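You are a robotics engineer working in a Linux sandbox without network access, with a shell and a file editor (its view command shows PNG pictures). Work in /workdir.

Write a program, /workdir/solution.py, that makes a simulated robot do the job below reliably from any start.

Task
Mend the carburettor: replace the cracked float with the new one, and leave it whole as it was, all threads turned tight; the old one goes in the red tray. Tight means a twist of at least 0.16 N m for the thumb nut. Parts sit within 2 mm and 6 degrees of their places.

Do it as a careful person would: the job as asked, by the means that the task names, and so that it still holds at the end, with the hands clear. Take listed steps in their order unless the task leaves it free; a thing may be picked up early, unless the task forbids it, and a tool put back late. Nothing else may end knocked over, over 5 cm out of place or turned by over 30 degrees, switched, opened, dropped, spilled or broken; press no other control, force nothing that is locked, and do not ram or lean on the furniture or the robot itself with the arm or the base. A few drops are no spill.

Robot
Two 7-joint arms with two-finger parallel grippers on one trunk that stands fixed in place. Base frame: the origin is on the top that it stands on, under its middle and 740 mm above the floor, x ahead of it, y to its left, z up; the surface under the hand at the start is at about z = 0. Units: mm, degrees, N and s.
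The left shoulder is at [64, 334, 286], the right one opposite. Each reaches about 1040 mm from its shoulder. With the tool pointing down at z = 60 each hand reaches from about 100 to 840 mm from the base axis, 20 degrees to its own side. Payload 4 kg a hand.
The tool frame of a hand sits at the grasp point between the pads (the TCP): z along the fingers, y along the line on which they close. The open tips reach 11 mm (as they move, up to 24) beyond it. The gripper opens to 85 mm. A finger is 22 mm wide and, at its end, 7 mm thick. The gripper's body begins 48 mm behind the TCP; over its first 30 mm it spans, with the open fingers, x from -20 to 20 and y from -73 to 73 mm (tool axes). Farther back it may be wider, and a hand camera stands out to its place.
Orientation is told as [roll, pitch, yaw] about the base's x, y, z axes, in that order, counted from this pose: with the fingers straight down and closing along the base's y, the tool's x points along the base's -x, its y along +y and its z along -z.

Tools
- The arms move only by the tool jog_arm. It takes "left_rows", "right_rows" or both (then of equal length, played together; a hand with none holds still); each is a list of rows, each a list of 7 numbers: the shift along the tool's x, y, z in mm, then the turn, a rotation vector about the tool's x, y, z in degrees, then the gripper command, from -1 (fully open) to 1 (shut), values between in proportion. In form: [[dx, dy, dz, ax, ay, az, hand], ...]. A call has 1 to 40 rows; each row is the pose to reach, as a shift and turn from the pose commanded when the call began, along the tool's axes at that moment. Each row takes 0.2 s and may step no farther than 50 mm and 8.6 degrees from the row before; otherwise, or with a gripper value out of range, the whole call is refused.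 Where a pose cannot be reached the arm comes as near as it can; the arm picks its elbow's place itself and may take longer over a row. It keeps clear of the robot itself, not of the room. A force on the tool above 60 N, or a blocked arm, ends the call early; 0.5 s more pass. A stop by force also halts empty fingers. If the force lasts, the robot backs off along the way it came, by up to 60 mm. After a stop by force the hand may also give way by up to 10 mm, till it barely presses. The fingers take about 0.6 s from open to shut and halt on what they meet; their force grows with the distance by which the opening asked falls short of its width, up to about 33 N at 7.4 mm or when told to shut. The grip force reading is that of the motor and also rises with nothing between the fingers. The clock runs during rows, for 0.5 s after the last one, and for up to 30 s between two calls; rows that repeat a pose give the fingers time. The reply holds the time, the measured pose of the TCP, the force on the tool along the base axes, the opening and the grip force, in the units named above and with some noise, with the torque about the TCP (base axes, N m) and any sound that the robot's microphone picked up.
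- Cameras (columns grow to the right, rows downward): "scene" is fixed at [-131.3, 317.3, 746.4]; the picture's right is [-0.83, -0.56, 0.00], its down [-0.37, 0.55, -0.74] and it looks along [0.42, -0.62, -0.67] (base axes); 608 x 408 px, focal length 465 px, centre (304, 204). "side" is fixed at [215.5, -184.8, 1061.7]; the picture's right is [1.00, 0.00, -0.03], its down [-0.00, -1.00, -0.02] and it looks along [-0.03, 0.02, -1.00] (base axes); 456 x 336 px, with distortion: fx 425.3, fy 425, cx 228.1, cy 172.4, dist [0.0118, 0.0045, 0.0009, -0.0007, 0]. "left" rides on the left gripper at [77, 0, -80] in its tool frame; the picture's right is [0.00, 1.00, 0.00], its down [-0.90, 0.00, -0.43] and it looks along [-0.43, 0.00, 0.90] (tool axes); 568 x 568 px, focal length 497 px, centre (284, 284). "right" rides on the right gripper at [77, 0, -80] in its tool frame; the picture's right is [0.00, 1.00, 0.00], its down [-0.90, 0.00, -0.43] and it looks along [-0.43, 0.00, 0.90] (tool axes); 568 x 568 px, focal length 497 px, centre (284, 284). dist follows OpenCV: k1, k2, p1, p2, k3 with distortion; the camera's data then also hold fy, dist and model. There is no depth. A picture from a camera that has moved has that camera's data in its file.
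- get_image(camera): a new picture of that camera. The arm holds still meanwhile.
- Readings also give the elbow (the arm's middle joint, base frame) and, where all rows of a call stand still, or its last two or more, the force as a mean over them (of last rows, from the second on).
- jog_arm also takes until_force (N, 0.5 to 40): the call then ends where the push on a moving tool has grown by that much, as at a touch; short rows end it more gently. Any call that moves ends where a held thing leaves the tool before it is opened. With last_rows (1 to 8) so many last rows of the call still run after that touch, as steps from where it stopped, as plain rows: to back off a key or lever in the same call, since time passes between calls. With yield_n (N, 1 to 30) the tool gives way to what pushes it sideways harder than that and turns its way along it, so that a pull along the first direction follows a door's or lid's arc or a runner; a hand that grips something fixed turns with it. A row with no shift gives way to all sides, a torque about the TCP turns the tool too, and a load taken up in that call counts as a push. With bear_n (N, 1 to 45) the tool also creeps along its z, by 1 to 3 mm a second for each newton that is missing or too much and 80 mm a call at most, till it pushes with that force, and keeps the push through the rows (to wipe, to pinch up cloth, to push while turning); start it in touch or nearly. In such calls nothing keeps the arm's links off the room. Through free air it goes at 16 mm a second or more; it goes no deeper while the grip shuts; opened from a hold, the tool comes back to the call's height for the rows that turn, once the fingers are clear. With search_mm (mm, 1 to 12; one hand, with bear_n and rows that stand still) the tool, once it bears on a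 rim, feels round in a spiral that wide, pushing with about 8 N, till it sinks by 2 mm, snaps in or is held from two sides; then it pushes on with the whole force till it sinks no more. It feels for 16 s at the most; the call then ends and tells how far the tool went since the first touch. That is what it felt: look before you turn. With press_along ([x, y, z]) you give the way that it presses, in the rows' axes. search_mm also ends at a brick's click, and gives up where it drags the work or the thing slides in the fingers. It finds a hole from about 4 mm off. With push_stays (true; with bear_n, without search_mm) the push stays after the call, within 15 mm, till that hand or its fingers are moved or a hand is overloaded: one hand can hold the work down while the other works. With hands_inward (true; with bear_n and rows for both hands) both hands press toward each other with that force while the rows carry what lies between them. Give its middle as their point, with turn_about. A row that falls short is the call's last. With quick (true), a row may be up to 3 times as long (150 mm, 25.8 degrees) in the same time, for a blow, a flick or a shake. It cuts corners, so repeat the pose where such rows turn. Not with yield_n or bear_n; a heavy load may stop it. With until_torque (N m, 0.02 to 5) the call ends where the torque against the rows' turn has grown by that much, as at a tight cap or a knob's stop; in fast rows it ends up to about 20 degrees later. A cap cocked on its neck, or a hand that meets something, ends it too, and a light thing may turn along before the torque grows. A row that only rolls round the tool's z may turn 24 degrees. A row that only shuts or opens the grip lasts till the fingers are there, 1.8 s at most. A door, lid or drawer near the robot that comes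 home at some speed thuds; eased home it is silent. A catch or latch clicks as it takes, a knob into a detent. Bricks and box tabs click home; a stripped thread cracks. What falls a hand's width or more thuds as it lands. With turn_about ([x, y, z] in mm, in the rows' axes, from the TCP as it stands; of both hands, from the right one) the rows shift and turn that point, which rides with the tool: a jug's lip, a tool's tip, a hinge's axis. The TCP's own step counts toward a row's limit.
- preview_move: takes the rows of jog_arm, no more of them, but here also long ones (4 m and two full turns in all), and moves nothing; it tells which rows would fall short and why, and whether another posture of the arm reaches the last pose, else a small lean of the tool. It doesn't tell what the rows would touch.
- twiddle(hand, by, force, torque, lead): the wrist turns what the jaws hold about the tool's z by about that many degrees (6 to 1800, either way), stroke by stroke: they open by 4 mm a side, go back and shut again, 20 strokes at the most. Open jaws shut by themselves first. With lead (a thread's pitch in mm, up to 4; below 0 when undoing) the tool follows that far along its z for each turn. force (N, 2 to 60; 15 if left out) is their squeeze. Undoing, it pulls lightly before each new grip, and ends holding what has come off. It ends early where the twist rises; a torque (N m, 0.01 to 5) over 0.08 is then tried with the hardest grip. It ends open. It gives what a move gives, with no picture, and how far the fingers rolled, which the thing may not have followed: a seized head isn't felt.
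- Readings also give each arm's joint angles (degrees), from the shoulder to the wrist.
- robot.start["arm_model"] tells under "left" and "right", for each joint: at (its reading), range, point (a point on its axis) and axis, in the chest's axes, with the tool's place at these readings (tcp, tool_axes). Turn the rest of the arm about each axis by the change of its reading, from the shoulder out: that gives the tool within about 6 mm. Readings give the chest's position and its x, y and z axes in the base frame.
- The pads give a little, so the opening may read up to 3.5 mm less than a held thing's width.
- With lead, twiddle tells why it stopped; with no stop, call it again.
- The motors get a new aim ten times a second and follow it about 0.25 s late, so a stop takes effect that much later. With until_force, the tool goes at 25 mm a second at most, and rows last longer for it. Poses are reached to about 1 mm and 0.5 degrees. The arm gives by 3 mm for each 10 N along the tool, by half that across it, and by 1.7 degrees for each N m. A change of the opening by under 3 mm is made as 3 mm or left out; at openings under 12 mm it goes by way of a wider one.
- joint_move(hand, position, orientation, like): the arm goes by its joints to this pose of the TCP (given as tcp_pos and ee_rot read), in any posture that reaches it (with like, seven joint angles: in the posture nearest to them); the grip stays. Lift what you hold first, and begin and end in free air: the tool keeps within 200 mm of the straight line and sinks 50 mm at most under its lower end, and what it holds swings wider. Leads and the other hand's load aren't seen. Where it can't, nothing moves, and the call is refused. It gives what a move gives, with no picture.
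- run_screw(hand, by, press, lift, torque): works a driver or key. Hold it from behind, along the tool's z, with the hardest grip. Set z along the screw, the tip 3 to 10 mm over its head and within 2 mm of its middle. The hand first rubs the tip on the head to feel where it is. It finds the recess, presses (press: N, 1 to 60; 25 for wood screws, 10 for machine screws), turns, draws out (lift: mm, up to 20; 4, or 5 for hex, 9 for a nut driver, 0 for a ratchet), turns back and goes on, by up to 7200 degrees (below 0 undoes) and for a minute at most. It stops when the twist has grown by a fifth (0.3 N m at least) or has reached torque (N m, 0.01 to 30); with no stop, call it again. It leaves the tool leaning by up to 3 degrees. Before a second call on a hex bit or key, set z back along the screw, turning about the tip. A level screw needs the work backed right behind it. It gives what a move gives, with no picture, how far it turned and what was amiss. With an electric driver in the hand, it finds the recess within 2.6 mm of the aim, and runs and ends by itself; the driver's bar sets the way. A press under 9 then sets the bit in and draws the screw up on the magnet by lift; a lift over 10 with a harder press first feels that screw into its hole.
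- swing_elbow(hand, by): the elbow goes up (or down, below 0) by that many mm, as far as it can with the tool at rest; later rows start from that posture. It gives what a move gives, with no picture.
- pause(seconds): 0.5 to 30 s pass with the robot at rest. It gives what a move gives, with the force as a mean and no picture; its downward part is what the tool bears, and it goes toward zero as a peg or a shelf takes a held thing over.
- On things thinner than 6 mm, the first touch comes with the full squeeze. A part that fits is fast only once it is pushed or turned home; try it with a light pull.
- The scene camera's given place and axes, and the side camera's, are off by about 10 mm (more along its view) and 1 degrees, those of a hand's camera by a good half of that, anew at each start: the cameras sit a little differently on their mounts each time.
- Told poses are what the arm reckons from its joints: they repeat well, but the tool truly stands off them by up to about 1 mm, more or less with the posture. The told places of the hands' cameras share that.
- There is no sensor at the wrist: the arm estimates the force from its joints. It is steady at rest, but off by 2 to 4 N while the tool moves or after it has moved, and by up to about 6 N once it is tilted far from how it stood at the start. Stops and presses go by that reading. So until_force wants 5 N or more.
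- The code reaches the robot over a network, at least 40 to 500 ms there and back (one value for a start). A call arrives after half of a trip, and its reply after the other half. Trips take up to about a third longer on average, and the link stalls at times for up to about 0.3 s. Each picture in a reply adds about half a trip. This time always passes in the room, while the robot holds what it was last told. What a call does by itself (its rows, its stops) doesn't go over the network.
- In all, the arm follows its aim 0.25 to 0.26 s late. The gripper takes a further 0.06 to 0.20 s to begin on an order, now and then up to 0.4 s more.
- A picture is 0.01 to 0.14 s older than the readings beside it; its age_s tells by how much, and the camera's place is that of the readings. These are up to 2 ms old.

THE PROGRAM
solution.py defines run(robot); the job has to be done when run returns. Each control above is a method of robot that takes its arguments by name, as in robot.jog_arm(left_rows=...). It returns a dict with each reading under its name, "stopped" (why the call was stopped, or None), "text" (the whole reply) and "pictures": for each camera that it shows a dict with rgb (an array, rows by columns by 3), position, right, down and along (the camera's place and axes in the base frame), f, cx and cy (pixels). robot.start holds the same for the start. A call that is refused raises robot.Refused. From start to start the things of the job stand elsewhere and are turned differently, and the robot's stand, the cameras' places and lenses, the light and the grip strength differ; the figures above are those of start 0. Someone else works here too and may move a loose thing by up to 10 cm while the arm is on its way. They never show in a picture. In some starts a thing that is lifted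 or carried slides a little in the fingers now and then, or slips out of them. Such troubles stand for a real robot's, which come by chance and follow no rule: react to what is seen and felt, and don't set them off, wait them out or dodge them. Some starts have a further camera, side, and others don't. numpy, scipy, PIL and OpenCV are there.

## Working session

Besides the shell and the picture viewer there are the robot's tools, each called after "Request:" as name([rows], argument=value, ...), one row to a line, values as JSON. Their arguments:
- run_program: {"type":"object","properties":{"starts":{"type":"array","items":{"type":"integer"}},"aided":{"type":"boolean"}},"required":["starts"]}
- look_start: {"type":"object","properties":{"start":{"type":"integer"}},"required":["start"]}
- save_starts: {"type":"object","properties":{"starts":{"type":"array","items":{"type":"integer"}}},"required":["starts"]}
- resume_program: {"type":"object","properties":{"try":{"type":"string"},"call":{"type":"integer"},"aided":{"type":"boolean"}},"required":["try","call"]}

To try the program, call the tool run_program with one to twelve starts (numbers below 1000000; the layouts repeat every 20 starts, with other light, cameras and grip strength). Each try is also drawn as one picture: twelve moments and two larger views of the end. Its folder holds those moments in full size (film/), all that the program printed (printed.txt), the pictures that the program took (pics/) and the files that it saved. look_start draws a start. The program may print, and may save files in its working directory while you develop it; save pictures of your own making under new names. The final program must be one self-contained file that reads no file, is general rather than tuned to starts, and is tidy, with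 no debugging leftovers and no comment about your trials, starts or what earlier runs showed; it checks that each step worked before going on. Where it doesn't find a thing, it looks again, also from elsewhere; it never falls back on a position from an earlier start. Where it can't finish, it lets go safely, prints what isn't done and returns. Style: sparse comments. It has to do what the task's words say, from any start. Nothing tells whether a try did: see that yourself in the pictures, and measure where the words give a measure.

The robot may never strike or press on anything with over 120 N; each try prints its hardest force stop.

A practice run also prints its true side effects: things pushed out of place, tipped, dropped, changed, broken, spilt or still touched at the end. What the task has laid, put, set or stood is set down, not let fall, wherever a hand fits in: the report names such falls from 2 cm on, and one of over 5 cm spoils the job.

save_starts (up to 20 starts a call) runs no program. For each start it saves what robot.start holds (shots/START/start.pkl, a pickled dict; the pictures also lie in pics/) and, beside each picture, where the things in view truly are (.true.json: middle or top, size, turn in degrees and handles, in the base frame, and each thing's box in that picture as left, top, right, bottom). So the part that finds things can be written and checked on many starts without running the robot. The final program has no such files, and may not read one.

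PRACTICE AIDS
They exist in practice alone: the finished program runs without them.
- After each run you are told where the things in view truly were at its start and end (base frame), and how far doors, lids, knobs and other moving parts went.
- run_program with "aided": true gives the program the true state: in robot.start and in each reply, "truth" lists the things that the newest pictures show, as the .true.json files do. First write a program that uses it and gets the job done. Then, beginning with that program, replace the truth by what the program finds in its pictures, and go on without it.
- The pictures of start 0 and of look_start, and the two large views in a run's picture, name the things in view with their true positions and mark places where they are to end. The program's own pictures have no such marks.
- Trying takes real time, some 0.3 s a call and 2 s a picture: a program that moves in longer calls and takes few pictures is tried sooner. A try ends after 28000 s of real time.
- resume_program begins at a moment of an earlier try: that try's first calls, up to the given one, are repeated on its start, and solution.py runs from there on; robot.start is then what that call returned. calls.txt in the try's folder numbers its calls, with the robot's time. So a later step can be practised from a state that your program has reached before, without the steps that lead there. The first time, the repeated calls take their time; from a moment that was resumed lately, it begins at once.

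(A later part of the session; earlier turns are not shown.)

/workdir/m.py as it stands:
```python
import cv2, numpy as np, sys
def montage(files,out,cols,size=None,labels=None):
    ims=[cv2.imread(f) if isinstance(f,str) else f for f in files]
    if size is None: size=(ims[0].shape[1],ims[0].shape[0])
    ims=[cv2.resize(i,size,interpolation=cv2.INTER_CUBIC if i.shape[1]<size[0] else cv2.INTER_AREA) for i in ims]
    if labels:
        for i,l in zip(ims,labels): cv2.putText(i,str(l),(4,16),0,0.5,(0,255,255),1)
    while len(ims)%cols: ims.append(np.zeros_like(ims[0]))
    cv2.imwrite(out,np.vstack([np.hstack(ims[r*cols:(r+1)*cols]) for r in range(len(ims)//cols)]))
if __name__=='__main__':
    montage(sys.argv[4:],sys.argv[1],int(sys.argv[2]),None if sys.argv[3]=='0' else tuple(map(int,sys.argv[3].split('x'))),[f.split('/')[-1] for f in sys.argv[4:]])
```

View /workdir/runs/015_start13/film.png

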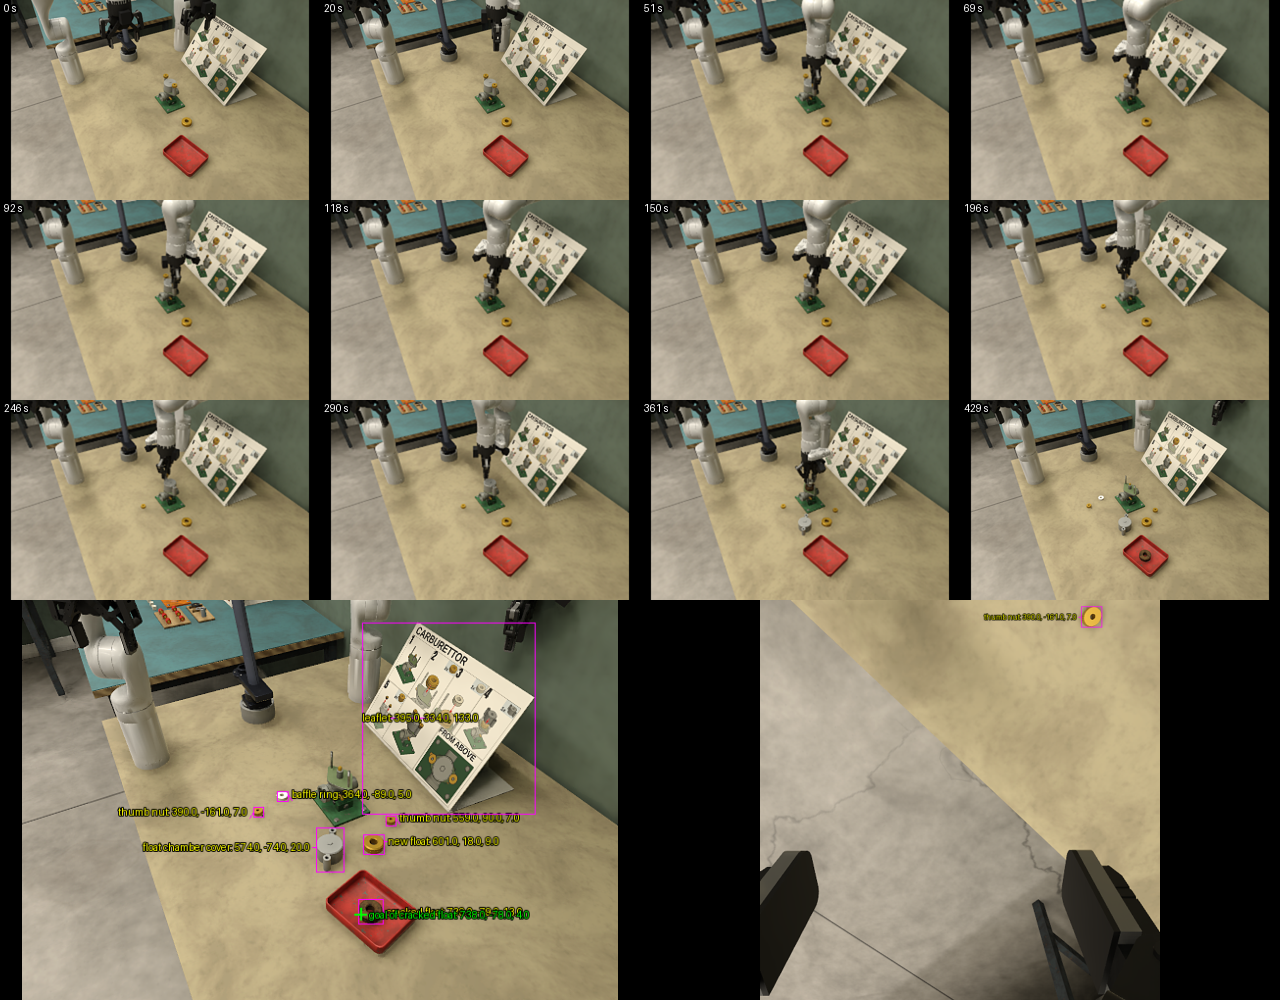

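```bash
cd /workdir && cat build.sh && wc -l dev/p*.py dev/spy.py dev/lib.py && cat dev/p0_head.py dev/p1_vision.py
```

```text
#!/bin/bash
cd /workdir/dev && cat p0_head.py p1_vision.py p2_room.py p3_motion.py p4_job.py "$@" > ../solution.py && cd .. && python -c "import solution" && wc -l solution.py
   48 dev/p0_head.py
  289 dev/p1_vision.py
   37 dev/p2_room.py
  162 dev/p3_motion.py
  512 dev/p4_job.py
   86 dev/spy.py
   25 dev/lib.py
 1159 total
"""Replace the carburettor's cracked float, using one arm and its hand camera."""
import itertools
from contextlib import suppress
from functools import cached_property, partial
from typing import NamedTuple

import cv2
import numpy as np
from scipy import ndimage, optimize
from scipy.spatial.transform import Rotation

UP = np.array([0.0, 0.0, 1.0])


class Trouble(Exception):
    """A step that cannot be finished."""


class Slipped(Exception):
    """The held part has left the fingers."""


def spin(vector):
    return Rotation.from_rotvec(vector, degrees=True).as_matrix()


def turn_of(matrix):
    return Rotation.from_matrix(matrix).as_rotvec(degrees=True)


def toward(angle):
    return np.array([np.cos(np.radians(angle)), np.sin(np.radians(angle)), 0.0])


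def bearing(vector):
    return float(np.degrees(np.arctan2(vector[1], vector[0])))


def wrap(angle, period=360.0):
    return (angle + period / 2) % period - period / 2


def at(point, z):
    return np.array([point[0], point[1], z], float)


def apart(a, b):
    return float(np.hypot(a[0] - b[0], a[1] - b[1]))


# ---------------------------------------------------------------- the parts

WHOLE, NEAR, FAR = 0, 1, -1
STUD = 38.0


class Kind(NamedTuple):
    """A round part. Each rim is (radius, depth under the top, visible side, offset along the part's x)."""
    colour: str
    radius: float
    height: float
    seat: float  # height of its top when fitted
    lead: float  # how far over its seat it meets its post or stud
    grip: float  # height of the TCP over its top
    opening: float
    face: tuple
    rims: tuple

    @property
    def extent(self):
        return max(radius + abs(offset) for radius, _, _, offset in self.rims)


NUT = Kind("brass", 11.5, 14.0, 134.0, 9.5, 12.5, 32.0, (4.5, 10),
           ((10.6, 0, WHOLE, 0), (3.22, 0, WHOLE, 0), (11.15, 9.05, NEAR, 0)))
COVER = Kind("white", 28.0, 36.0, 120.0, 45.5, 2.0, 75.0, (9, 24),
             ((25.5, 0, WHOLE, 0), (27.45, 2.1, NEAR, 0),
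              *((radius, depth, WHOLE, x) for radius, depth in ((7.4, 0.3), (3.7, 0.6)) for x in (STUD, -STUD))))
RING = Kind("white", 13.5, 9.0, 114.0, 8.6, 15.5, 40.0, (7, 12),
            ((13.3, 0, WHOLE, 0), (4.8, 0.5, WHOLE, 0), (13.35, 8.2, NEAR, 0)))
NEW_FLOAT = Kind("brass", 22.0, 18.0, 102.0, 30.0, 8.0, 58.0, (11, 18),
                 ((19.3, 0, WHOLE, 0), (21.75, 2.55, NEAR, 0), (21.7, 15.5, NEAR, 0), (9.6, 0, WHOLE, 0), (8.1, 2.0, FAR, 0)))
OLD_FLOAT = NEW_FLOAT._replace(colour="brown")


def outline(kind, top, axes, eye):
    """Points on the rims that show from the eye, and the rims' directions there, in the part's frame."""
    eye = (eye - top) @ axes
    points, ways = [], []
    for radius, depth, side, offset in kind.rims:
        angles = np.linspace(0, 2 * np.pi, int(28 + 2 * radius), endpoint=False)
        out = np.stack([np.cos(angles), np.sin(angles), 0 * angles], 1)
        rim = out * radius + [offset, 0, -depth]
        sight = (eye - rim) / np.linalg.norm(eye - rim, axis=1, keepdims=True)
        shows = side * np.sum(out * sight, 1) >= 0.12 * abs(side)
        points.append(rim[shows])
        ways.append(np.cross(UP, out)[shows])
    return np.vstack(points), np.vstack(ways)


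# ---------------------------------------------------------------- pictures

COLOURS = ("none", "table", "white", "green", "brass", "red", "brown")


def sample(image, pixels, smooth=True):
    flat = np.clip(pixels, -1e4, 1e4).reshape(-1, 2).astype(np.float32)
    grid = np.zeros((-(-len(flat) // 1024) * 1024, 2), np.float32)
    grid[:len(flat)] = flat
    found = cv2.remap(image, grid.reshape(-1, 1024, 2), None, cv2.INTER_LINEAR if smooth else cv2.INTER_NEAREST)
    return found.reshape(len(grid), -1)[:len(flat)].reshape(pixels.shape[:-1] + image.shape[2:])


def tint(rgb):
    """Red over green, green over blue and brightness, as logarithms."""
    red, green, blue = np.moveaxis(np.log(rgb + 4), -1, 0)
    return np.stack([red - green, green - blue, (red + green + blue) / 3], -1)


class Fit(NamedTuple):
    top: np.ndarray
    axes: np.ndarray
    support: float


class View:
    """A picture with its camera. The mount is a correction of that camera's told place and axes."""

    def __init__(self, picture, mount=np.zeros(6), table=None):
        self.rgb = cv2.GaussianBlur(np.asarray(picture["rgb"], np.float32), (0, 0), 0.8)
        self.f, self.middle = picture["f"], np.array([picture["cx"], picture["cy"]])
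        self.told = np.array(picture["position"]), np.array([picture[k] for k in ("right", "down", "along")])
        self.remount(mount)
        self.table = self.table_tint() if table is None else table
        self.labels = self.label()

    def remount(self, mount):
        self.eye = self.told[0] + mount[:3] @ self.told[1]
        self.axes = spin(mount[3:]) @ self.told[1]

    def project(self, points):
        seen = (points - self.eye) @ self.axes.T
        return self.middle + self.f * seen[..., :2] / np.maximum(seen[..., 2:], 1.0)

    def ground(self, pixels, z):
        flat = (np.asarray(pixels, float) - self.middle) / self.f
        ray = np.concatenate([flat, np.ones_like(flat[..., :1])], -1) @ self.axes
        return self.eye + ray * (z - self.eye[2]) / ray[..., 2:]

    def inside(self, pixels, margin=0):
        return np.all((pixels >= margin) & (pixels <= np.array(self.rgb.shape[1::-1]) - 1 - margin), -1)

    def table_tint(self):
        """The commonest sandy tint where the table can be."""
        pixels = self.project(np.array([450.0, 0, 0]) + lattice(400, 8))
        seen = tint(sample(self.rgb, pixels[self.inside(pixels)]))
        seen = seen[(abs(seen[:, 0] - 0.15) < 0.2) & (abs(seen[:, 1] - 0.38) < 0.22) & (seen[:, 2] > 3.7)]
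        if len(seen) < 30:
            return np.array([0.12, 0.3, 4.8])
        usual = np.median(seen, 0)
        for _ in range(4):
            off = np.linalg.norm((seen - usual)[:, :2], axis=1)
            usual = np.median(seen[off <= max(0.08, off.min())], 0)
        return usual

    def label(self):
        warm, yellow, light = np.moveaxis(tint(self.rgb) - self.table, -1, 0)
        tests = {
            "red": (warm > 0.55) & (yellow < 0.2) & (light > -2.0),
            "brown": (warm > 0.2) & (yellow > 0.0) & (yellow < warm + 0.25) & (light < -0.6) & (light > -2.6),
            "brass": (warm > -0.2) & (warm < 0.6) & (light > -1.8) & ((yellow > 0.33) | (yellow > 0.14) & (light > 0.42)),
            "green": (warm < -0.3) & (yellow > -0.03),
            "white": (yellow < -0.105) & (abs(warm + 0.08) < 0.14) & (light > -0.75),
            "table": (abs(warm) < 0.09) & (yellow > -0.09) & (yellow < 0.2) & (light > -1.3)}
        return np.select(list(tests.values()), [COLOURS.index(name) for name in tests], 0).astype(np.uint8)

    def blank(self, points, radius):
        """Leave a row of balls out of the labels."""
        depths = (points - self.eye) @ self.axes[2]
        for pixel, depth in zip(self.project(points), depths):
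            if depth > 20 and abs(pixel).max() < 5000:
                cv2.circle(self.labels, (int(pixel[0]), int(pixel[1])), int(self.f * radius / depth), 0, -1)

    def colours(self, points):
        return sample(self.labels, self.project(points), smooth=False)

    def likeness(self, pattern, places, yaw):
        """How well the colours at each place match a pattern."""
        total = np.zeros(len(places))
        for points, worth in pattern:
            values = np.array([worth.get(name, 0.0) for name in COLOURS])
            total += values[self.colours(places[:, None] + points @ spin(UP * yaw).T)].mean(1)
        return total

    def traced(self, points, ways):
        """Pixels of edge points and the edges' normals there."""
        pixels = self.project(points)
        along = self.project(points + 0.1 * ways) - pixels
        along /= np.linalg.norm(along, axis=-1, keepdims=True) + 1e-9
        return pixels, np.stack([along[..., 1], -along[..., 0]], -1)

    @cached_property
    def grain(self):
        """Edge directions as doubled angles, with strength levelled off at one."""
        tone = cv2.GaussianBlur(np.log(self.rgb + 25), (0, 0), 1.0)
        dx, dy = (cv2.Sobel(tone, -1, *order, scale=1 / 8) for order in ((1, 0), (0, 1)))
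        power = np.sum(dx * dx + dy * dy, -1) + 0.035 ** 2
        return np.dstack([np.sum(dx * dx - dy * dy, -1) / power, np.sum(2 * dx * dy, -1) / power])

    def agreement(self, kind, top, axes, shifts):
        """How well the part's rims lie on edges at each of the shifts."""
        points, ways = outline(kind, top, axes, self.eye)
        points = top + points @ axes.T
        nx, ny = self.traced(points, ways @ axes.T)[1].T
        grain = sample(self.grain, self.project(points + shifts[:, None]))
        return grain[..., 0] @ (nx * nx - ny * ny) + grain[..., 1] @ (2 * nx * ny)

    def locate(self, kind, top, axes, shifts, freedoms):
        """Search over the shifts, and over the cover's turn, then fit."""
        top = top + shifts[np.argmax(self.agreement(kind, top, axes, shifts))]
        if kind is COVER:
            turned = [axes @ spin(UP * angle) for angle in range(-18, 19)]
            axes = max(turned, key=lambda a: self.agreement(kind, top, a, np.zeros((1, 3))))
            freedoms = [*freedoms, [0, 0, 0, *axes[:, 2]]]
        return self.refine(kind, top, axes, freedoms)

    def edges(self, pixels, normals, spread):
        """How far along each normal the likeliest edge lies, and its strength."""
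        steps = np.arange(-6, 6.1, 0.5)
        lines = pixels[:, None] + normals[:, None] * steps[:, None]
        aside = normals[:, None, ::-1] * [1, -1]
        profile = sum(sample(self.rgb, lines + k * aside) for k in (-1.5, 0, 1.5)) / 3
        profile /= profile.mean(1, keepdims=True) + 25
        slope = np.linalg.norm(profile[:, 2:] - profile[:, :-2], axis=-1)
        before, peak, after = slope[:, :-2], slope[:, 1:-1], slope[:, 2:]
        worth = np.minimum(peak, 0.15) * np.exp(-0.5 * (steps[2:-2] / spread) ** 2) * (peak > before) * (peak >= after)
        best = (np.arange(len(pixels)), np.argmax(worth, 1))
        bend = np.minimum(before[best] - 2 * peak[best] + after[best], -1e-6)
        offset = steps[2:-2][best[1]] + 0.25 * np.clip((before[best] - after[best]) / bend, -1, 1)
        return offset, peak[best] * (worth[best] > 0) * self.inside(pixels, 8)

    def refine(self, kind, top, axes, freedoms):
        """Fit the rims to edges. Each freedom is a shift and a turn, six numbers in the base frame."""
        freedoms = np.array(freedoms, float)
        for spread in (2.5, 2.0, 1.5, 1.2, 1.2):
            points, ways = outline(kind, top, axes, self.eye)
            arms = points @ axes.T
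            pixels, normals = self.traced(top + arms, ways @ axes.T)
            offset, strength = self.edges(pixels, normals, spread)
            moves = freedoms[:, None, :3] + np.cross(np.radians(freedoms[:, None, 3:]), arms)
            effect = np.sum((self.project(top + arms + 0.1 * moves) - pixels) * normals, -1).T * 10
            change = np.zeros(len(freedoms))
            for _ in range(6):
                weight = np.minimum(strength / 0.06, 1) / (1 + ((offset - effect @ change) / (0.45 * spread)) ** 2) ** 2
                change = np.linalg.solve(effect.T * weight @ effect + 0.05 * np.eye(len(change)), effect.T * weight @ offset)
            top, axes = top + change @ freedoms[:, :3], spin(change @ freedoms[:, 3:]) @ axes
        borne_out = np.sum((abs(offset - effect @ change) < 1.0) & (strength > 0.02))
        return Fit(top, axes, borne_out / max(np.sum(self.inside(pixels, 8)), 0.75 * len(pixels)))


def lattice(reach, step, *ways):
    """Shifts on a grid along the given ways, x and y if none are given."""
    ways = np.array(ways or np.eye(3)[:2])
    line = np.arange(-round(reach / step), round(reach / step) + 1) * step
    return np.array(list(itertools.product(line, repeat=len(ways)))) @ ways


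FLAT, RISE, FREE = np.eye(6)[:2], np.eye(6)[2:3], np.eye(6)[:3]


# ---------------------------------------------------------------- colour patterns

LEAFLET = (420.0, 193.0, 265.0)
TRAY, TRAY_FLOOR = (140.0, 110.0, 28.0), 4.0


def hoop(radii, z, count=12, x=0.0):
    return np.array([toward(a) * r + [x, 0, z] for r in radii for a in np.arange(count) * 360 / count + 7 * r])


def border(half_x, half_y, z, count=7):
    line = np.linspace(-1, 1, count)
    return np.array([[u * half_x, v * half_y, z] for u in line for v in line if 1 in (abs(u), abs(v))])


def on_leaflet(sheet):
    """Points of the leaflet's face, given across (-1 to 1) and upward (0 to 1); it faces along x."""
    width, depth, height = LEAFLET
    return np.array([[-v * depth, u * width / 2, v * height] for u, v in sheet])


def part_pattern(kind):
    ends = [hoop([5.5], kind.height, 6, x) for x in (STUD, -STUD)] if kind is COVER else []
    face = {kind.colour: 1, "table": -1}
    return [(hoop(kind.face, kind.height), face), *((end, {kind.colour: 0.15}) for end in ends),
            (hoop([kind.radius + 4 + kind.height / 2], kind.height / 2, 20), {"table": 1, kind.colour: -1})]


CARB_PATTERN = [
    (border(48, 38, 6), {"green": 1.2, "table": -1}),
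    (border(72, 62, 0), {"table": 1, "green": -1, "white": -0.4}),
    (hoop([8, 18], 120, 6), {"white": 0.5, "table": -0.5, "green": -0.5}),
    (np.vstack([hoop([7], 131, 6, x) for x in (STUD, -STUD)]), {"brass": 1})]
TRAY_PATTERN = [
    (np.vstack([border(64, 49, 27), border(30, 25, 15, 3)]), {"red": 1, "table": -1}),
    (border(82, 67, 22), {"table": 0.7, "red": -1})]
LEAFLET_PATTERN = [
    (on_leaflet(itertools.product(np.linspace(-0.96, 0.96, 9), np.linspace(0.03, 0.97, 6))), {"white": 1, "table": -1.5, "green": 0.3}),
    (on_leaflet(itertools.product((0.5, 0.7, 0.9), (0.08, 0.2, 0.32))), {"green": 0.6}),
    (np.array([[x, y, 0] for x in (12, 30) for y in np.linspace(-200, 200, 9)]), {"table": 0.7, "white": -0.7}),
    (on_leaflet([(u, v) for u in (-1.07, 1.07) for v in np.linspace(0.1, 1, 6)] + [(u, 1.06) for u in np.linspace(-1, 1, 8)]), {"white": -0.7})]


class Match(NamedTuple):
    place: np.ndarray
    yaw: float
    score: float


def match(views, pattern, places, yaws=(0.0,), count=1):
    """The best distinct places for a pattern, scored by the mean over the views."""
    scores = np.array([np.mean([v.likeness(pattern, places, yaw) for v in views], 0) for yaw in yaws])
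    found = []
    for _ in range(count):
        turn, index = np.unravel_index(np.argmax(scores), scores.shape)
        near = np.linalg.norm(places - places[index], axis=1) < 30
        best = scores[turn, index]
        found.append(Match(places[near & (scores[turn] >= best - 0.03 * abs(best))].mean(0), float(yaws[turn]), float(best)))
        scores[:, near] = -9
    return found


def sharpen(views, pattern, found, reach, swing):
    for scale in (1, 1 / 3):
        yaws = found.yaw + np.linspace(-1, 1, 7) * swing * scale if swing else (found.yaw,)
        found = match(views, pattern, found.place + lattice(reach * scale, reach * scale / 5), yaws)[0]
    return found
```

```bash
cd /workdir && cat dev/p2_room.py dev/p3_motion.py
```

```text
# ---------------------------------------------------------------- free space

def hand_balls(opening, load=None):
    """The hand, the wrist and the underside of a held part as balls in the tool frame: x, y, z, radius."""
    half = opening / 2
    balls = [(x, side * y, z, r) for side in (-1, 1) for x in (-5, 5) for y, z, r in (
        (half + 4, 16, 7), (half + 4, 2, 7), (half + 8, -14, 10), (half + 16, -34, 12), (half / 2 + 38, -62, 15))]
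    balls += [(0, 0, -75, 28), (0, 0, -115, 45), (90, 0, -88, 26), (55, 0, -100, 18), (-50, 0, -108, 26), (50, 0, -155, 50)]
    balls += [(0, 0, -z, 52) for z in range(160, 341, 60)]
    if load:
        balls += [(*point, 6) for point in hoop([load.extent - 6], load.grip + load.height - 2)]
    return np.array(balls, float)


class Room:
    """What stands on the table: upright cylinders (place, radius, height) and the leaning leaflet."""

    def __init__(self, shoulders):
        self.posts = {"mast": (np.zeros(3), 65.0, 400.0)}
        self.posts.update({f"shoulder {i}": (s, 55.0, 330.0) for i, s in enumerate(shoulders)})
        self.leaflet = None

    def gap(self, points, without=()):
        gaps = [np.maximum(np.linalg.norm(points[..., :2] - place[:2], axis=-1) - radius, points[..., 2] - height)
                for name, (place, radius, height) in self.posts.items() if name not in without]
        if self.leaflet:
            foot, facing, _ = self.leaflet
            width, depth, height = LEAFLET
            across, behind, z = (points - foot) @ toward(facing + 90), (foot - points) @ toward(facing), points[..., 2]
            face = (z * depth - behind * height) / np.hypot(depth, height)
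            gaps.append(np.max([abs(across) - width / 2 - 30, -behind, behind - depth, z - height, face], axis=0))
        return np.min(gaps, axis=0)

    def clearance(self, arm, pose, balls, without=()):
        return float(np.min(self.gap(pose.p + balls[:, :3] @ arm.axes_of(pose).T, without) - balls[:, 3]))


# ---------------------------------------------------------------- the arm

class Pose(NamedTuple):
    """TCP, the direction in which the camera stands out, and the fingers' lean away from the shoulder."""
    p: np.ndarray
    heading: float
    lean: float = 0.0

    def level(self, z):
        return self._replace(p=at(self.p, z))

    def shifted(self, by):
        return self._replace(p=self.p + by)


class Arm:
    WRIST, NEAREST, FARTHEST = 310.0, 275.0, 716.0
    FLIP = np.diag([-1.0, 1.0, -1.0])

    def __init__(self, robot, side):
        self.robot, self.side, self.state = robot, side, robot.start
        joints = robot.start["arm_model"][side]["point"]
        self.shoulder = at(joints[0], joints[1][2]) + robot.start["chest position"]
        self.opening, self.load = 85.0, None
        self.sync()

    def read(self, name):
        return np.array(self.state[f"{self.side}_{name}"], float)

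    @property
    def p(self):
        return self.read("tcp_pos")

    @property
    def axes(self):
        return Rotation.from_euler("xyz", self.read("ee_rot"), degrees=True).as_matrix() @ self.FLIP

    @property
    def width(self):
        return float(self.read("width"))

    def sync(self):
        """Take the measured pose for the commanded one."""
        self.aim = (self.p, self.axes)
        out = self.outward(self.p)
        lean = float(np.degrees(np.arcsin(self.axes[:, 2] @ toward(out))))
        heading = bearing(spin(np.cross(UP, toward(out)) * lean) @ self.axes[:, 0])
        wrist = self.read("joint angles")[6] * (1 if self.side == "right" else -1)
        self.pose = Pose(self.p, out + wrist + wrap(heading - out - wrist), lean)

    def links(self):
        """Points along the arm, to leave out of a picture."""
        joints = [at(self.shoulder, 30), self.shoulder, self.read("elbow"), *(self.p - self.axes[:, 2] * d for d in (self.WRIST, 60))]
        return np.vstack([np.linspace(a, b, 14) for a, b in zip(joints, joints[1:])])

    def outward(self, p):
        return bearing(p - self.shoulder)

    def twist(self, pose):
        return pose.heading - self.outward(pose.p)

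    def axes_of(self, pose):
        tilt = spin(np.cross(toward(self.outward(pose.p)), UP) * pose.lean)
        return tilt @ spin(UP * (pose.heading - 180)) @ self.FLIP

    def reaches(self, p, lean):
        """Whether the wrist is neither too near the shoulder nor too far from it."""
        out = apart(p, self.shoulder) - self.WRIST * np.sin(np.radians(lean))
        up = p[2] + self.WRIST * np.cos(np.radians(lean)) - self.shoulder[2]
        return out >= self.NEAREST - max(0.0, up - 50) / 3 and np.hypot(out, up) <= self.FARTHEST

    def lean_for(self, *points):
        """The least lean that reaches all the points, or None."""
        return next((lean for lean in sorted(range(-45, 46), key=abs) if all(self.reaches(p, lean) for p in points)), None)

    def arc(self, a, b):
        """Poses from a to b on a curve about the shoulder, each leaning as far as it has to."""
        ends = [(apart(q.p, self.shoulder), self.outward(q.p), q.p[2], self.twist(q), q.lean) for q in (a, b)]
        count = 2 + int(max(apart(a.p, b.p) / 30, abs(b.heading - a.heading) / 13))
        poses = []
        for radius, out, z, twist, lean in np.linspace(*ends, count):
            p = at(self.shoulder + toward(out) * radius, z)
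            poses.append(Pose(p, out + twist, max(lean, self.lean_for(p) or 0, key=abs)))
        return poses

    def call(self, name, **arguments):
        self.state = getattr(self.robot, name)(**arguments)
        if self.load and self.width < 2 * self.load.radius - 9:
            self.load = None
            self.sync()
            raise Slipped

    def play(self, rows, **options):
        """Run rows of shifts and turns; False if the arm was stopped or fell short."""
        rows = [[float(v) for v in (*row, 1 - self.opening / 42.5)] for row in rows]
        self.call("jog_arm", **{self.side + "_rows": rows}, **options)
        if self.state["stopped"] or "out of reach" in self.state["text"]:
            self.sync()
            return False
        p, axes = self.aim
        self.aim = (p + axes @ rows[-1][:3], axes @ spin(rows[-1][3:6]))
        return True

    def move(self, *poses, step=35, **options):
        """Go through the poses on straight lines; False if the arm was stopped or fell short."""
        path = []
        for a, b in zip((self.pose, *poses), poses):
            turn = np.hypot(b.heading - a.heading, 1.5 * (b.lean - a.lean))
            count = int(max(1, np.ceil(np.linalg.norm(b.p - a.p) / step), np.ceil(turn / 7)))
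            path += [Pose(*(u + (v - u) * k / count for u, v in zip(a, b))) for k in range(1, count + 1)]
        while path:
            p, axes = self.aim
            count = min(40, next((i for i, q in enumerate(path) if abs(q.heading - self.pose.heading) > 160), 40))
            leg, path = path[:count], path[count:]
            if not self.play([[*axes.T @ (q.p - p), *turn_of(axes.T @ self.axes_of(q))] for q in leg], **options):
                return False
            self.pose = leg[-1]
        return True

    def feel(self, z, force):
        """Go straight up or down to z; False if a touch holds the tool back."""
        goal, (line, axes) = self.pose.level(z), self.aim
        for _ in range(5):
            before = self.p[2]
            if self.move(goal, step=4, until_force=force):
                return True
            self.aim, self.pose = (at(line, self.p[2]), axes), goal.level(self.p[2])
            if abs(self.p[2] - before) < 0.7:
                break
        return False

    def roll(self, angle, sink=0.0):
        count = int(np.ceil(abs(angle) / 23.5))
        if not self.play(np.linspace(0, [0, 0, sink, 0, 0, angle], count + 1)[1:]):
            raise Trouble("the wrist was stopped in a turn")
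        self.pose = Pose(self.pose.p - UP * sink, self.pose.heading - angle)

    def rest(self):
        self.play([[0] * 6])

    def settle(self):
        """Take up the servo's standing error."""
        for _ in range(4):
            if apart(self.p, self.pose.p) <= 0.45 and abs(self.p[2] - self.pose.p[2]) <= 0.7:
                return
            self.aim = (self.p, self.aim[1])
            self.move(self.pose, self.pose)

    def open_to(self, opening):
        self.opening, self.load = opening, None
        self.rest()

    def shut(self, kind):
        """Close on a part; False, with the fingers open again, if the width is not the part's."""
        self.open_to(0.0)
        if abs(self.width - 2 * kind.radius + 0.5) > 2.5:
            self.open_to(kind.opening)
            return False
        self.load = kind
        return True
```

```bash
cd /workdir && sed -n 1,420p dev/p4_job.py
```

```text
# ---------------------------------------------------------------- the job

HOVER, STROKE, TIGHT = 45.0, 210.0, 0.19
NUDGES = [np.zeros(3)] * 2 + [toward(a) * r for r, count in ((1.1, 4), (2.2, 7)) for a in np.arange(count) * 360 / count]
HALF_TURN = np.arange(0, 180, 20.0)


def table_area(step):
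    places = np.array([500.0, 0, 0]) + lattice(760, step)
    return places[abs(places[:, 0] - 500) < 490]


def find_leaflet(views, carb):
    """The leaflet stands near the carburettor and faces it."""
    places, found = carb + lattice(440, 22), []
    for yaw in np.arange(0, 360, 9):
        facing = ((carb - places) @ toward(yaw) > 70) & (abs((carb - places) @ toward(yaw + 90)) < 330)
        found += match(views, LEAFLET_PATTERN, places[facing], (yaw,))
    return sharpen(views, LEAFLET_PATTERN, max(found, key=lambda m: m.score), 30, 9)


def adjust(sightings, mount, nuts):
    """The camera mount and the nuts' places that explain the sightings best, and how many of them fit."""
    def misfit(x):
        errors = []
        for view, k, pixel in sightings:
            view.remount(x[:6])
            nut = at(x[6 + 2 * k:], NUT.seat)
            errors.append((view.project(nut) - pixel) * np.linalg.norm(nut - view.eye) / view.f)
        return np.concatenate([np.ravel(errors) / 0.2, x[:3] / 5, x[3:6] / 0.6])

    best = optimize.least_squares(misfit, np.concatenate([mount, nuts[0][:2], nuts[1][:2]]), loss="soft_l1")
    agreeing = np.sum(np.linalg.norm(best.fun[:-6].reshape(-1, 2), axis=1) < 7)
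    return best.x[:6], [at(best.x[6:], NUT.seat), at(best.x[8:], NUT.seat)], agreeing


class Part:
    def __init__(self, name, kind):
        self.name, self.kind = name, kind
        self.top, self.yaw = None, 0.0  # where it was last seen
        self.seat = None  # its top when fitted, with the hand's heading there
        self.seat_yaw = None
        self.hold = None  # its top and axes in the tool frame, and the hand's lean at the grip

    @property
    def on_seat(self):
        return self.seat is not None and apart(self.top, self.seat.p) < 4 and self.top[2] > self.kind.seat - 4


class Job:
    def __init__(self, robot):
        self.robot = robot
        self.arms = [Arm(robot, side) for side in ("left", "right")]
        self.arm = None
        self.room = Room([arm.shoulder for arm in self.arms])
        self.mount, self.table, self.scene_shift = np.zeros(6), None, np.zeros(3)
        self.carb, self.tray, self.bare = None, None, None
        self.nuts = [Part("first nut", NUT), Part("second nut", NUT)]
        self.cover, self.ring = Part("cover", COVER), Part("baffle ring", RING)
        self.old, self.new = Part("cracked float", OLD_FLOAT), Part("new float", NEW_FLOAT)
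        self.held = None

    def steps(self):
        yield "find the carburettor", self.survey
        for part in (*self.nuts, self.cover, self.ring):
            yield f"take off the {part.name}", partial(self.bring, part, self.lay_aside)
        yield "put the cracked float in the tray", partial(self.bring, self.old, self.lay_in_tray)
        for part in (self.new, self.ring, self.cover, *self.nuts):
            yield f"fit the {part.name}", partial(self.bring, part, self.fit)
        for nut in self.nuts:
            yield f"tighten the {nut.name}", partial(self.tighten, nut)

    # ------------------------------------------------------------ getting about

    def travel(self, goal):
        """Go up, across and down, no higher than the things on the way demand."""
        arm = self.arm
        balls = hand_balls(max(arm.width, arm.opening), arm.load)
        for _ in range(2):
            for level in np.arange(max(arm.pose.p[2], goal.p[2]), 480, 10):
                across = arm.arc(arm.pose.level(level), goal.level(level))
                if all(self.room.clearance(arm, pose, balls) >= 12 for pose in across):
                    break
            else:
                raise Trouble("there is no free way")
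            if arm.move(across[0], *across, across[-1], goal):
                return
            arm.call("pause", seconds=1.0)
        raise Trouble("the arm was stopped on its way")

    def roomiest(self, p, opening, without=(), twists=range(-120, 121, 15)):
        """The pose at p that leaves the hand most room, or None where it cannot go."""
        arm, balls = self.arm, hand_balls(opening)
        lean = arm.lean_for(p, p + UP * HOVER)
        if lean is None:
            return None
        poses = [Pose(p, arm.outward(p) + twist, lean) for twist in twists if not lean or abs(twist) < 1 or len(twists) < 3]
        rated = [(self.room.clearance(arm, pose, balls, without), pose) for pose in poses]
        gap, pose = max(rated, key=lambda rate: min(rate[0], 25) - 0.02 * abs(arm.twist(rate[1])))
        return pose if gap > 0 else None

    # ------------------------------------------------------------ looking

    def look(self):
        self.arm.rest()
        return View(self.robot.get_image(camera=self.arm.side)["pictures"][self.arm.side], self.mount, self.table)

    def scene(self):
        view = View(self.robot.get_image(camera="scene")["pictures"]["scene"])
        view.eye = view.eye + self.scene_shift
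        return view

    def survey(self):
        scene, *hands = (View(self.robot.start["pictures"][name]) for name in ("scene", "left", "right"))
        guesses = match([scene], CARB_PATTERN, table_area(9), HALF_TURN, 3)
        for arm in self.arms:
            scene.blank(arm.links(), 50)
        foot, facing, _ = find_leaflet([scene, *hands], guesses[0].place)
        self.arm, idle = sorted(self.arms, key=lambda a: apart(a.shoulder, guesses[0].place) - 0.3 * (a.shoulder - foot) @ toward(facing))
        rest = at(idle.shoulder + toward(np.sign(idle.shoulder[1]) * 5) * 270, 430)
        idle.move(idle.pose.level(max(idle.p[2], 350)), Pose(rest, idle.outward(rest) + np.clip(idle.twist(idle.pose), -140, 140)))
        self.arm.move(self.arm.pose.level(max(self.arm.p[2], 330)))
        for guess in guesses:
            if self.calibrate(sharpen([scene], CARB_PATTERN, guess, 9, 15), scene):
                return
        raise Trouble("the carburettor is not to be seen")

    def view_from(self, p, twist):
        lean = self.arm.lean_for(p)
        if lean is None:
            raise Trouble("the carburettor is out of reach")
        self.travel(Pose(p, self.arm.outward(p) + twist, lean))
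        return self.look()

    def calibrate(self, guess, first_scene):
        """Circle the carburettor, and work out both its place and the camera's mount from its nuts."""
        if self.arm.lean_for(at(guess.place, 310)) is None:
            return False
        views = [self.view_from(at(guess.place, 310), twist) for twist in (-100, 0, 100)]
        found = sharpen(views, CARB_PATTERN, match(views, CARB_PATTERN, guess.place + lattice(110, 7), HALF_TURN)[0], 8, 12)
        if found.score < 1.6:
            return False
        self.table = np.median([view.table for view in views], 0)
        self.scene_shift = found.place - guess.place
        first_scene.eye = first_scene.eye + self.scene_shift
        scene = self.scene()
        for arm in self.arms:
            scene.blank(arm.links(), 50)
        wide = [*views, scene, first_scene]
        self.room.leaflet = find_leaflet(wide, found.place)
        views += [self.view_from(at(found.place, 205), twist) for twist in (100, 0, -100)]

        def studs(m):
            return [at(m.place + sign * STUD * toward(m.yaw), NUT.seat) for sign in (1, -1)]

        mount, nuts = np.zeros(6), studs(found)
        for reach in (14, 2):
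            sightings = []
            for view in views:
                view.remount(mount)
                expected = nuts if reach < 10 else studs(sharpen([view], CARB_PATTERN, found, 18, 6))
                for k, nut in enumerate(expected):
                    fit = view.locate(NUT, nut, np.eye(3), lattice(reach, 0.6), FREE)
                    if fit.support > 0.5:
                        sightings.append((view, k, view.project(fit.top)))
            mount, nuts, agreeing = adjust(sightings, mount, nuts)
        if agreeing < 6 or abs(apart(*nuts) - 2 * STUD) > 1.5:
            return False
        self.mount, self.carb = mount, at(np.mean(nuts, 0), 0)
        self.chart(nuts, wide)
        return True

    def chart(self, nuts, views):
        """Note the seats of the parts and the bare stretches of the table."""
        arm, line = self.arm, bearing(nuts[0] - nuts[1])
        heading = arm.outward(self.carb) + wrap(line - arm.outward(self.carb), 180)
        for part, top in zip(self.nuts, nuts):
            part.top, part.seat = top, Pose(top, arm.outward(top) + STROKE / 2)
        for part in (self.cover, self.ring, self.old):
            part.top, part.yaw = at(self.carb, part.kind.seat), heading
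            part.seat = Pose(part.top, heading)
        self.room.posts.update(carburettor=(self.carb, 55.0, 136.0), plate=(self.carb, 75.0, 12.0))
        places = table_area(15)
        around = places[:, None] + hoop([15, 35, 55], 0)
        seen = np.any([view.colours(around) == COLOURS.index("table") for view in views], 0)
        self.bare = places[seen.mean(1) > 0.95]

    def measure(self, part, view, reach):
        """Fit an upright part near the place where it was last seen; False if it is not there."""
        kind = part.kind
        fit = view.locate(kind, part.top, spin(UP * part.yaw), lattice(reach, 0.5), FLAT)
        if fit.support < 0.42:
            return False
        part.top, part.yaw = fit.top, bearing(fit.axes[:, 0])
        self.room.posts[part.name] = (part.top, kind.extent, part.top[2] + 4)
        return True

    def gauge(self, part):
        """Measure the height of a part on its post or stud; False if it is not there."""
        fit = self.look().locate(part.kind, at(part.seat.p, part.top[2]), spin(UP * part.yaw), lattice(4, 0.25, UP), RISE)
        if fit.support > 0.4:
            part.top = fit.top
        return fit.support > 0.4

    def hunt(self, name, pattern, yaws, near):
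        """Views from above with what looks like the thing: near its last place, where the scene shows it, then all over."""
        def likely():
            if near is not None:
                yield near
            places = table_area(6)
            for found in match([self.scene()], pattern, places[self.room.gap(places, (name, "plate", "tray")) > 0], yaws, 3):
                yield found.place
            left = self.bare
            while len(left):
                place = left[np.argmin(np.linalg.norm(left - (self.carb if near is None else at(near, 0)), axis=1))]
                left = left[np.linalg.norm(left - place, axis=1) > 170]
                yield place

        for place in likely():
            vantage = self.roomiest(at(place, 210), 85) or self.roomiest(at(place, 310), 85)
            if vantage:
                self.travel(vantage)
                view, places = self.look(), at(place, 0) + lattice(190, 3)
                for found in match([view], pattern, places[self.room.gap(places, (name, "plate", "tray")) > 0], yaws, 3):
                    yield view, found

    def find(self, part):
        kind = part.kind
        self.room.posts.pop(part.name, None)
        for view, found in self.hunt(part.name, part_pattern(kind), HALF_TURN if kind is COVER else (0.0,), part.top):
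            part.top, part.yaw = at(found.place, kind.height), found.yaw
            if found.score > 0.8 and self.measure(part, view, 6):
                return
        raise Trouble(f"the {part.name} is not to be found")

    def see_tray(self, view, near, reach):
        found = sharpen([view], TRAY_PATTERN, match([view], TRAY_PATTERN, near + lattice(reach, 6), HALF_TURN)[0], 8, 14)
        if found.score > 0.8:
            self.tray, self.room.posts["tray"] = found, (found.place, 88.0, TRAY[2])
        return found.score > 0.8

    def find_tray(self):
        for view, found in self.hunt("tray", TRAY_PATTERN, HALF_TURN, self.tray and self.tray.place):
            if self.see_tray(view, found.place, 12):
                return
        raise Trouble("the tray is not to be found")

    def in_hand(self, part):
        """The held part as the camera sees it; None if it has slid or tipped in the fingers."""
        view, arm, kind = self.look(), self.arm, part.kind
        offset, turn, _ = part.hold
        top, axes = arm.p + arm.axes @ offset, arm.axes @ turn
        free = view.locate(kind, top, axes, lattice(10, 0.5, arm.axes[:, 0], arm.axes[:, 2]), [*FREE, [0, 0, 0, *arm.axes[:, 1]]])
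        flat = view.locate(kind, top, axes, lattice(4, 0.5), FLAT)
        slid = abs(free.top[2] - top[2]) > 3 or np.linalg.norm(turn_of(free.axes @ axes.T)) > 4
        return None if flat.support < 0.4 or slid and free.support > flat.support else flat

    # ------------------------------------------------------------ taking

    def bring(self, part, put):
        for _ in range(7):
            try:
                if self.take(part) and put(part):
                    return
            except Slipped:
                self.held, part.top = None, at(self.arm.p, part.kind.height)
                self.arm.open_to(part.kind.opening)
                self.find(part)
        raise Trouble(f"the {part.name} could not be brought to its place")

    def grip_pose(self, part):
        arm, kind = self.arm, part.kind
        p = part.top + UP * kind.grip
        if part.on_seat:
            return Pose(p, part.seat.heading)
        across = wrap(part.yaw - arm.outward(p), 180)
        twists = [t for t in (across, across - np.copysign(180, across)) if abs(t) < 125] if kind is COVER else range(-120, 121, 15)
        pose = self.roomiest(p, kind.opening, (part.name, "plate", "tray"), twists)
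        if pose is None:
            raise Trouble(f"there is no room to grip the {part.name}")
        return self.leaning(pose)

    def leaning(self, pose):
        """The pose moved so that leaning fingers end where upright ones would."""
        return pose.shifted(UP * (0.2 * abs(pose.lean) - 18) - 18 * self.arm.axes_of(pose)[:, 2])

    def reach(self, part):
        """Bring the open fingers round a part, looking again on the way."""
        arm = self.arm
        if arm.opening != part.kind.opening:
            if apart(arm.p, self.carb) < 70:
                arm.move(arm.pose.level(max(arm.pose.p[2], 170)))
            arm.open_to(part.kind.opening)
        if part.top is None:
            self.find(part)
        for _ in range(6):
            grip, expected = self.grip_pose(part), part.top
            self.travel(grip.shifted(UP * HOVER))
            if not self.measure(part, self.look(), 5 if part.on_seat else 14):
                self.find(part)
                continue
            grip = self.realigned(grip, part, expected)
            arm.move(grip.shifted(UP * HOVER))
            expected = part.top
            if arm.feel(grip.p[2], 10) and self.measure(part, self.look(), 4):
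                arm.move(self.realigned(grip, part, expected))
                arm.settle()
                return
            arm.move(arm.pose.level(grip.p[2] + HOVER))
        raise Trouble(f"the fingers do not get round the {part.name}")

    def realigned(self, grip, part, expected):
        turn = wrap(part.yaw - grip.heading, 180) if part.kind is COVER else 0.0
        return Pose(grip.p + part.top - expected, grip.heading + turn, grip.lean)

    def take(self, part):
        arm, kind = self.arm, part.kind
        self.reach(part)
        if part.seat_yaw is None and part.on_seat:
            part.seat, part.seat_yaw = Pose(part.top, arm.pose.heading), part.yaw
            if part is self.old:
                self.new.seat, self.new.seat_yaw = self.ring.seat._replace(p=at(self.ring.seat.p, kind.seat)), 0.0
        if kind is NUT and part.on_seat:
            self.unscrew(part)
        else:
            offset, turn = arm.axes.T @ (part.top - arm.p), arm.axes.T @ spin(UP * part.yaw)
            part.hold = (offset * [1, 0, 1], turn, arm.pose.lean)
            if not arm.shut(kind):
                return False
        if part.on_seat and not arm.feel(kind.seat + kind.grip + kind.lead + 6, 18):
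            arm.feel(part.top[2] + kind.grip, 8)
            arm.open_to(kind.opening)
            return False
        self.held = part
        self.room.posts.pop(part.name, None)
        return True

    def unscrew(self, nut):
        """Undo the nut stroke by stroke, till a light pull lifts it."""
        arm = self.arm
        nut.hold = (UP * NUT.grip, arm.FLIP, 0.0)
        for _ in range(26):
            arm.roll(STROKE, arm.pose.p[2] - nut.top[2] - NUT.grip)
            if not arm.shut(NUT):
                break
            arm.roll(-STROKE, -STROKE / 360)
            if nut.top[2] > NUT.seat + 4 and arm.feel(arm.pose.p[2] + 7, 7):
                return
            arm.open_to(NUT.opening)
            if not self.gauge(nut):
                nut.top = nut.top + UP * STROKE / 360
        raise Trouble(f"the {nut.name} does not come off")

    # ------------------------------------------------------------ putting down

    def set_down(self, part, pose, floor):
        """Lower the held part till it stands, and let go; False if it meets something higher up."""
        arm, kind = self.arm, part.kind
        rest = floor + kind.height + kind.grip + kind.radius * np.sin(np.radians(abs(pose.lean - part.hold[2])))
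        arm.feel(rest - 5, 6)
        if arm.p[2] > rest + 13:
            arm.move(arm.pose.level(rest + HOVER))
            return False
        arm.open_to(kind.opening)
        offset, turn, _ = part.hold
        self.held, part.top = None, at(arm.p + arm.axes @ offset, floor + kind.height)
        part.yaw = bearing(arm.axes @ turn[:, 0])
        arm.move(arm.pose.level(rest + HOVER))
        return True

    def lay_aside(self, part):
        arm, kind, lean = self.arm, part.kind, part.hold[2]
        balls = hand_balls(kind.opening)
        places = self.bare[self.room.gap(self.bare) > kind.extent + 35]
        refused = []
        for place in places[np.argsort(np.linalg.norm(places - self.carb, axis=1))]:
            pose = Pose(at(place, kind.height + kind.grip), arm.outward(place), lean)
            usable = all(arm.reaches(p, tilt) for p in (pose.p, at(place, 190)) for tilt in (0, lean))
            if not usable or self.room.clearance(arm, pose, balls) < 20 or any(apart(place, other) < 70 for other in refused):
                continue
            self.travel(pose.shifted(UP * HOVER))
            if self.set_down(part, pose, 0.0):
                if not self.measure(part, self.look(), 14):
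                    self.find(part)
                return True
            refused.append(place)
        raise Trouble(f"there is no free place for the {part.name}")

    def lay_in_tray(self, part):
        arm, kind = self.arm, part.kind
        self.find_tray()
        for _ in range(5):
            place = self.tray.place
            pose = self.roomiest(at(place, TRAY_FLOOR + kind.height + kind.grip + 4), kind.opening, ("tray",))
            if pose is None:
                raise Trouble("there is no room at the tray")
            pose = self.leaning(pose)
            self.travel(pose.shifted(UP * HOVER))
            if not self.see_tray(self.look(), place, 40):
                self.find_tray()
            elif apart(place, self.tray.place) < 7 and self.set_down(part, pose, TRAY_FLOOR):
                return self.in_tray(part)
        raise Trouble("the float could not be lowered into the tray")

    def in_tray(self, part):
        self.travel(self.arm.pose.level(130))
        view = self.look()
        if not self.measure(part, view, 16):
            self.find(part)
        elif not self.see_tray(view, self.tray.place, 40):
            self.find_tray()
        inside = abs((part.top - self.tray.place) @ spin(UP * self.tray.yaw))[:2]
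        return bool(np.all(inside < np.array(TRAY[:2]) / 2 - 12))

    # ------------------------------------------------------------ fitting

    def fit(self, part):
        """Lower the held part onto its post or stud; False if it has to be taken again."""
```

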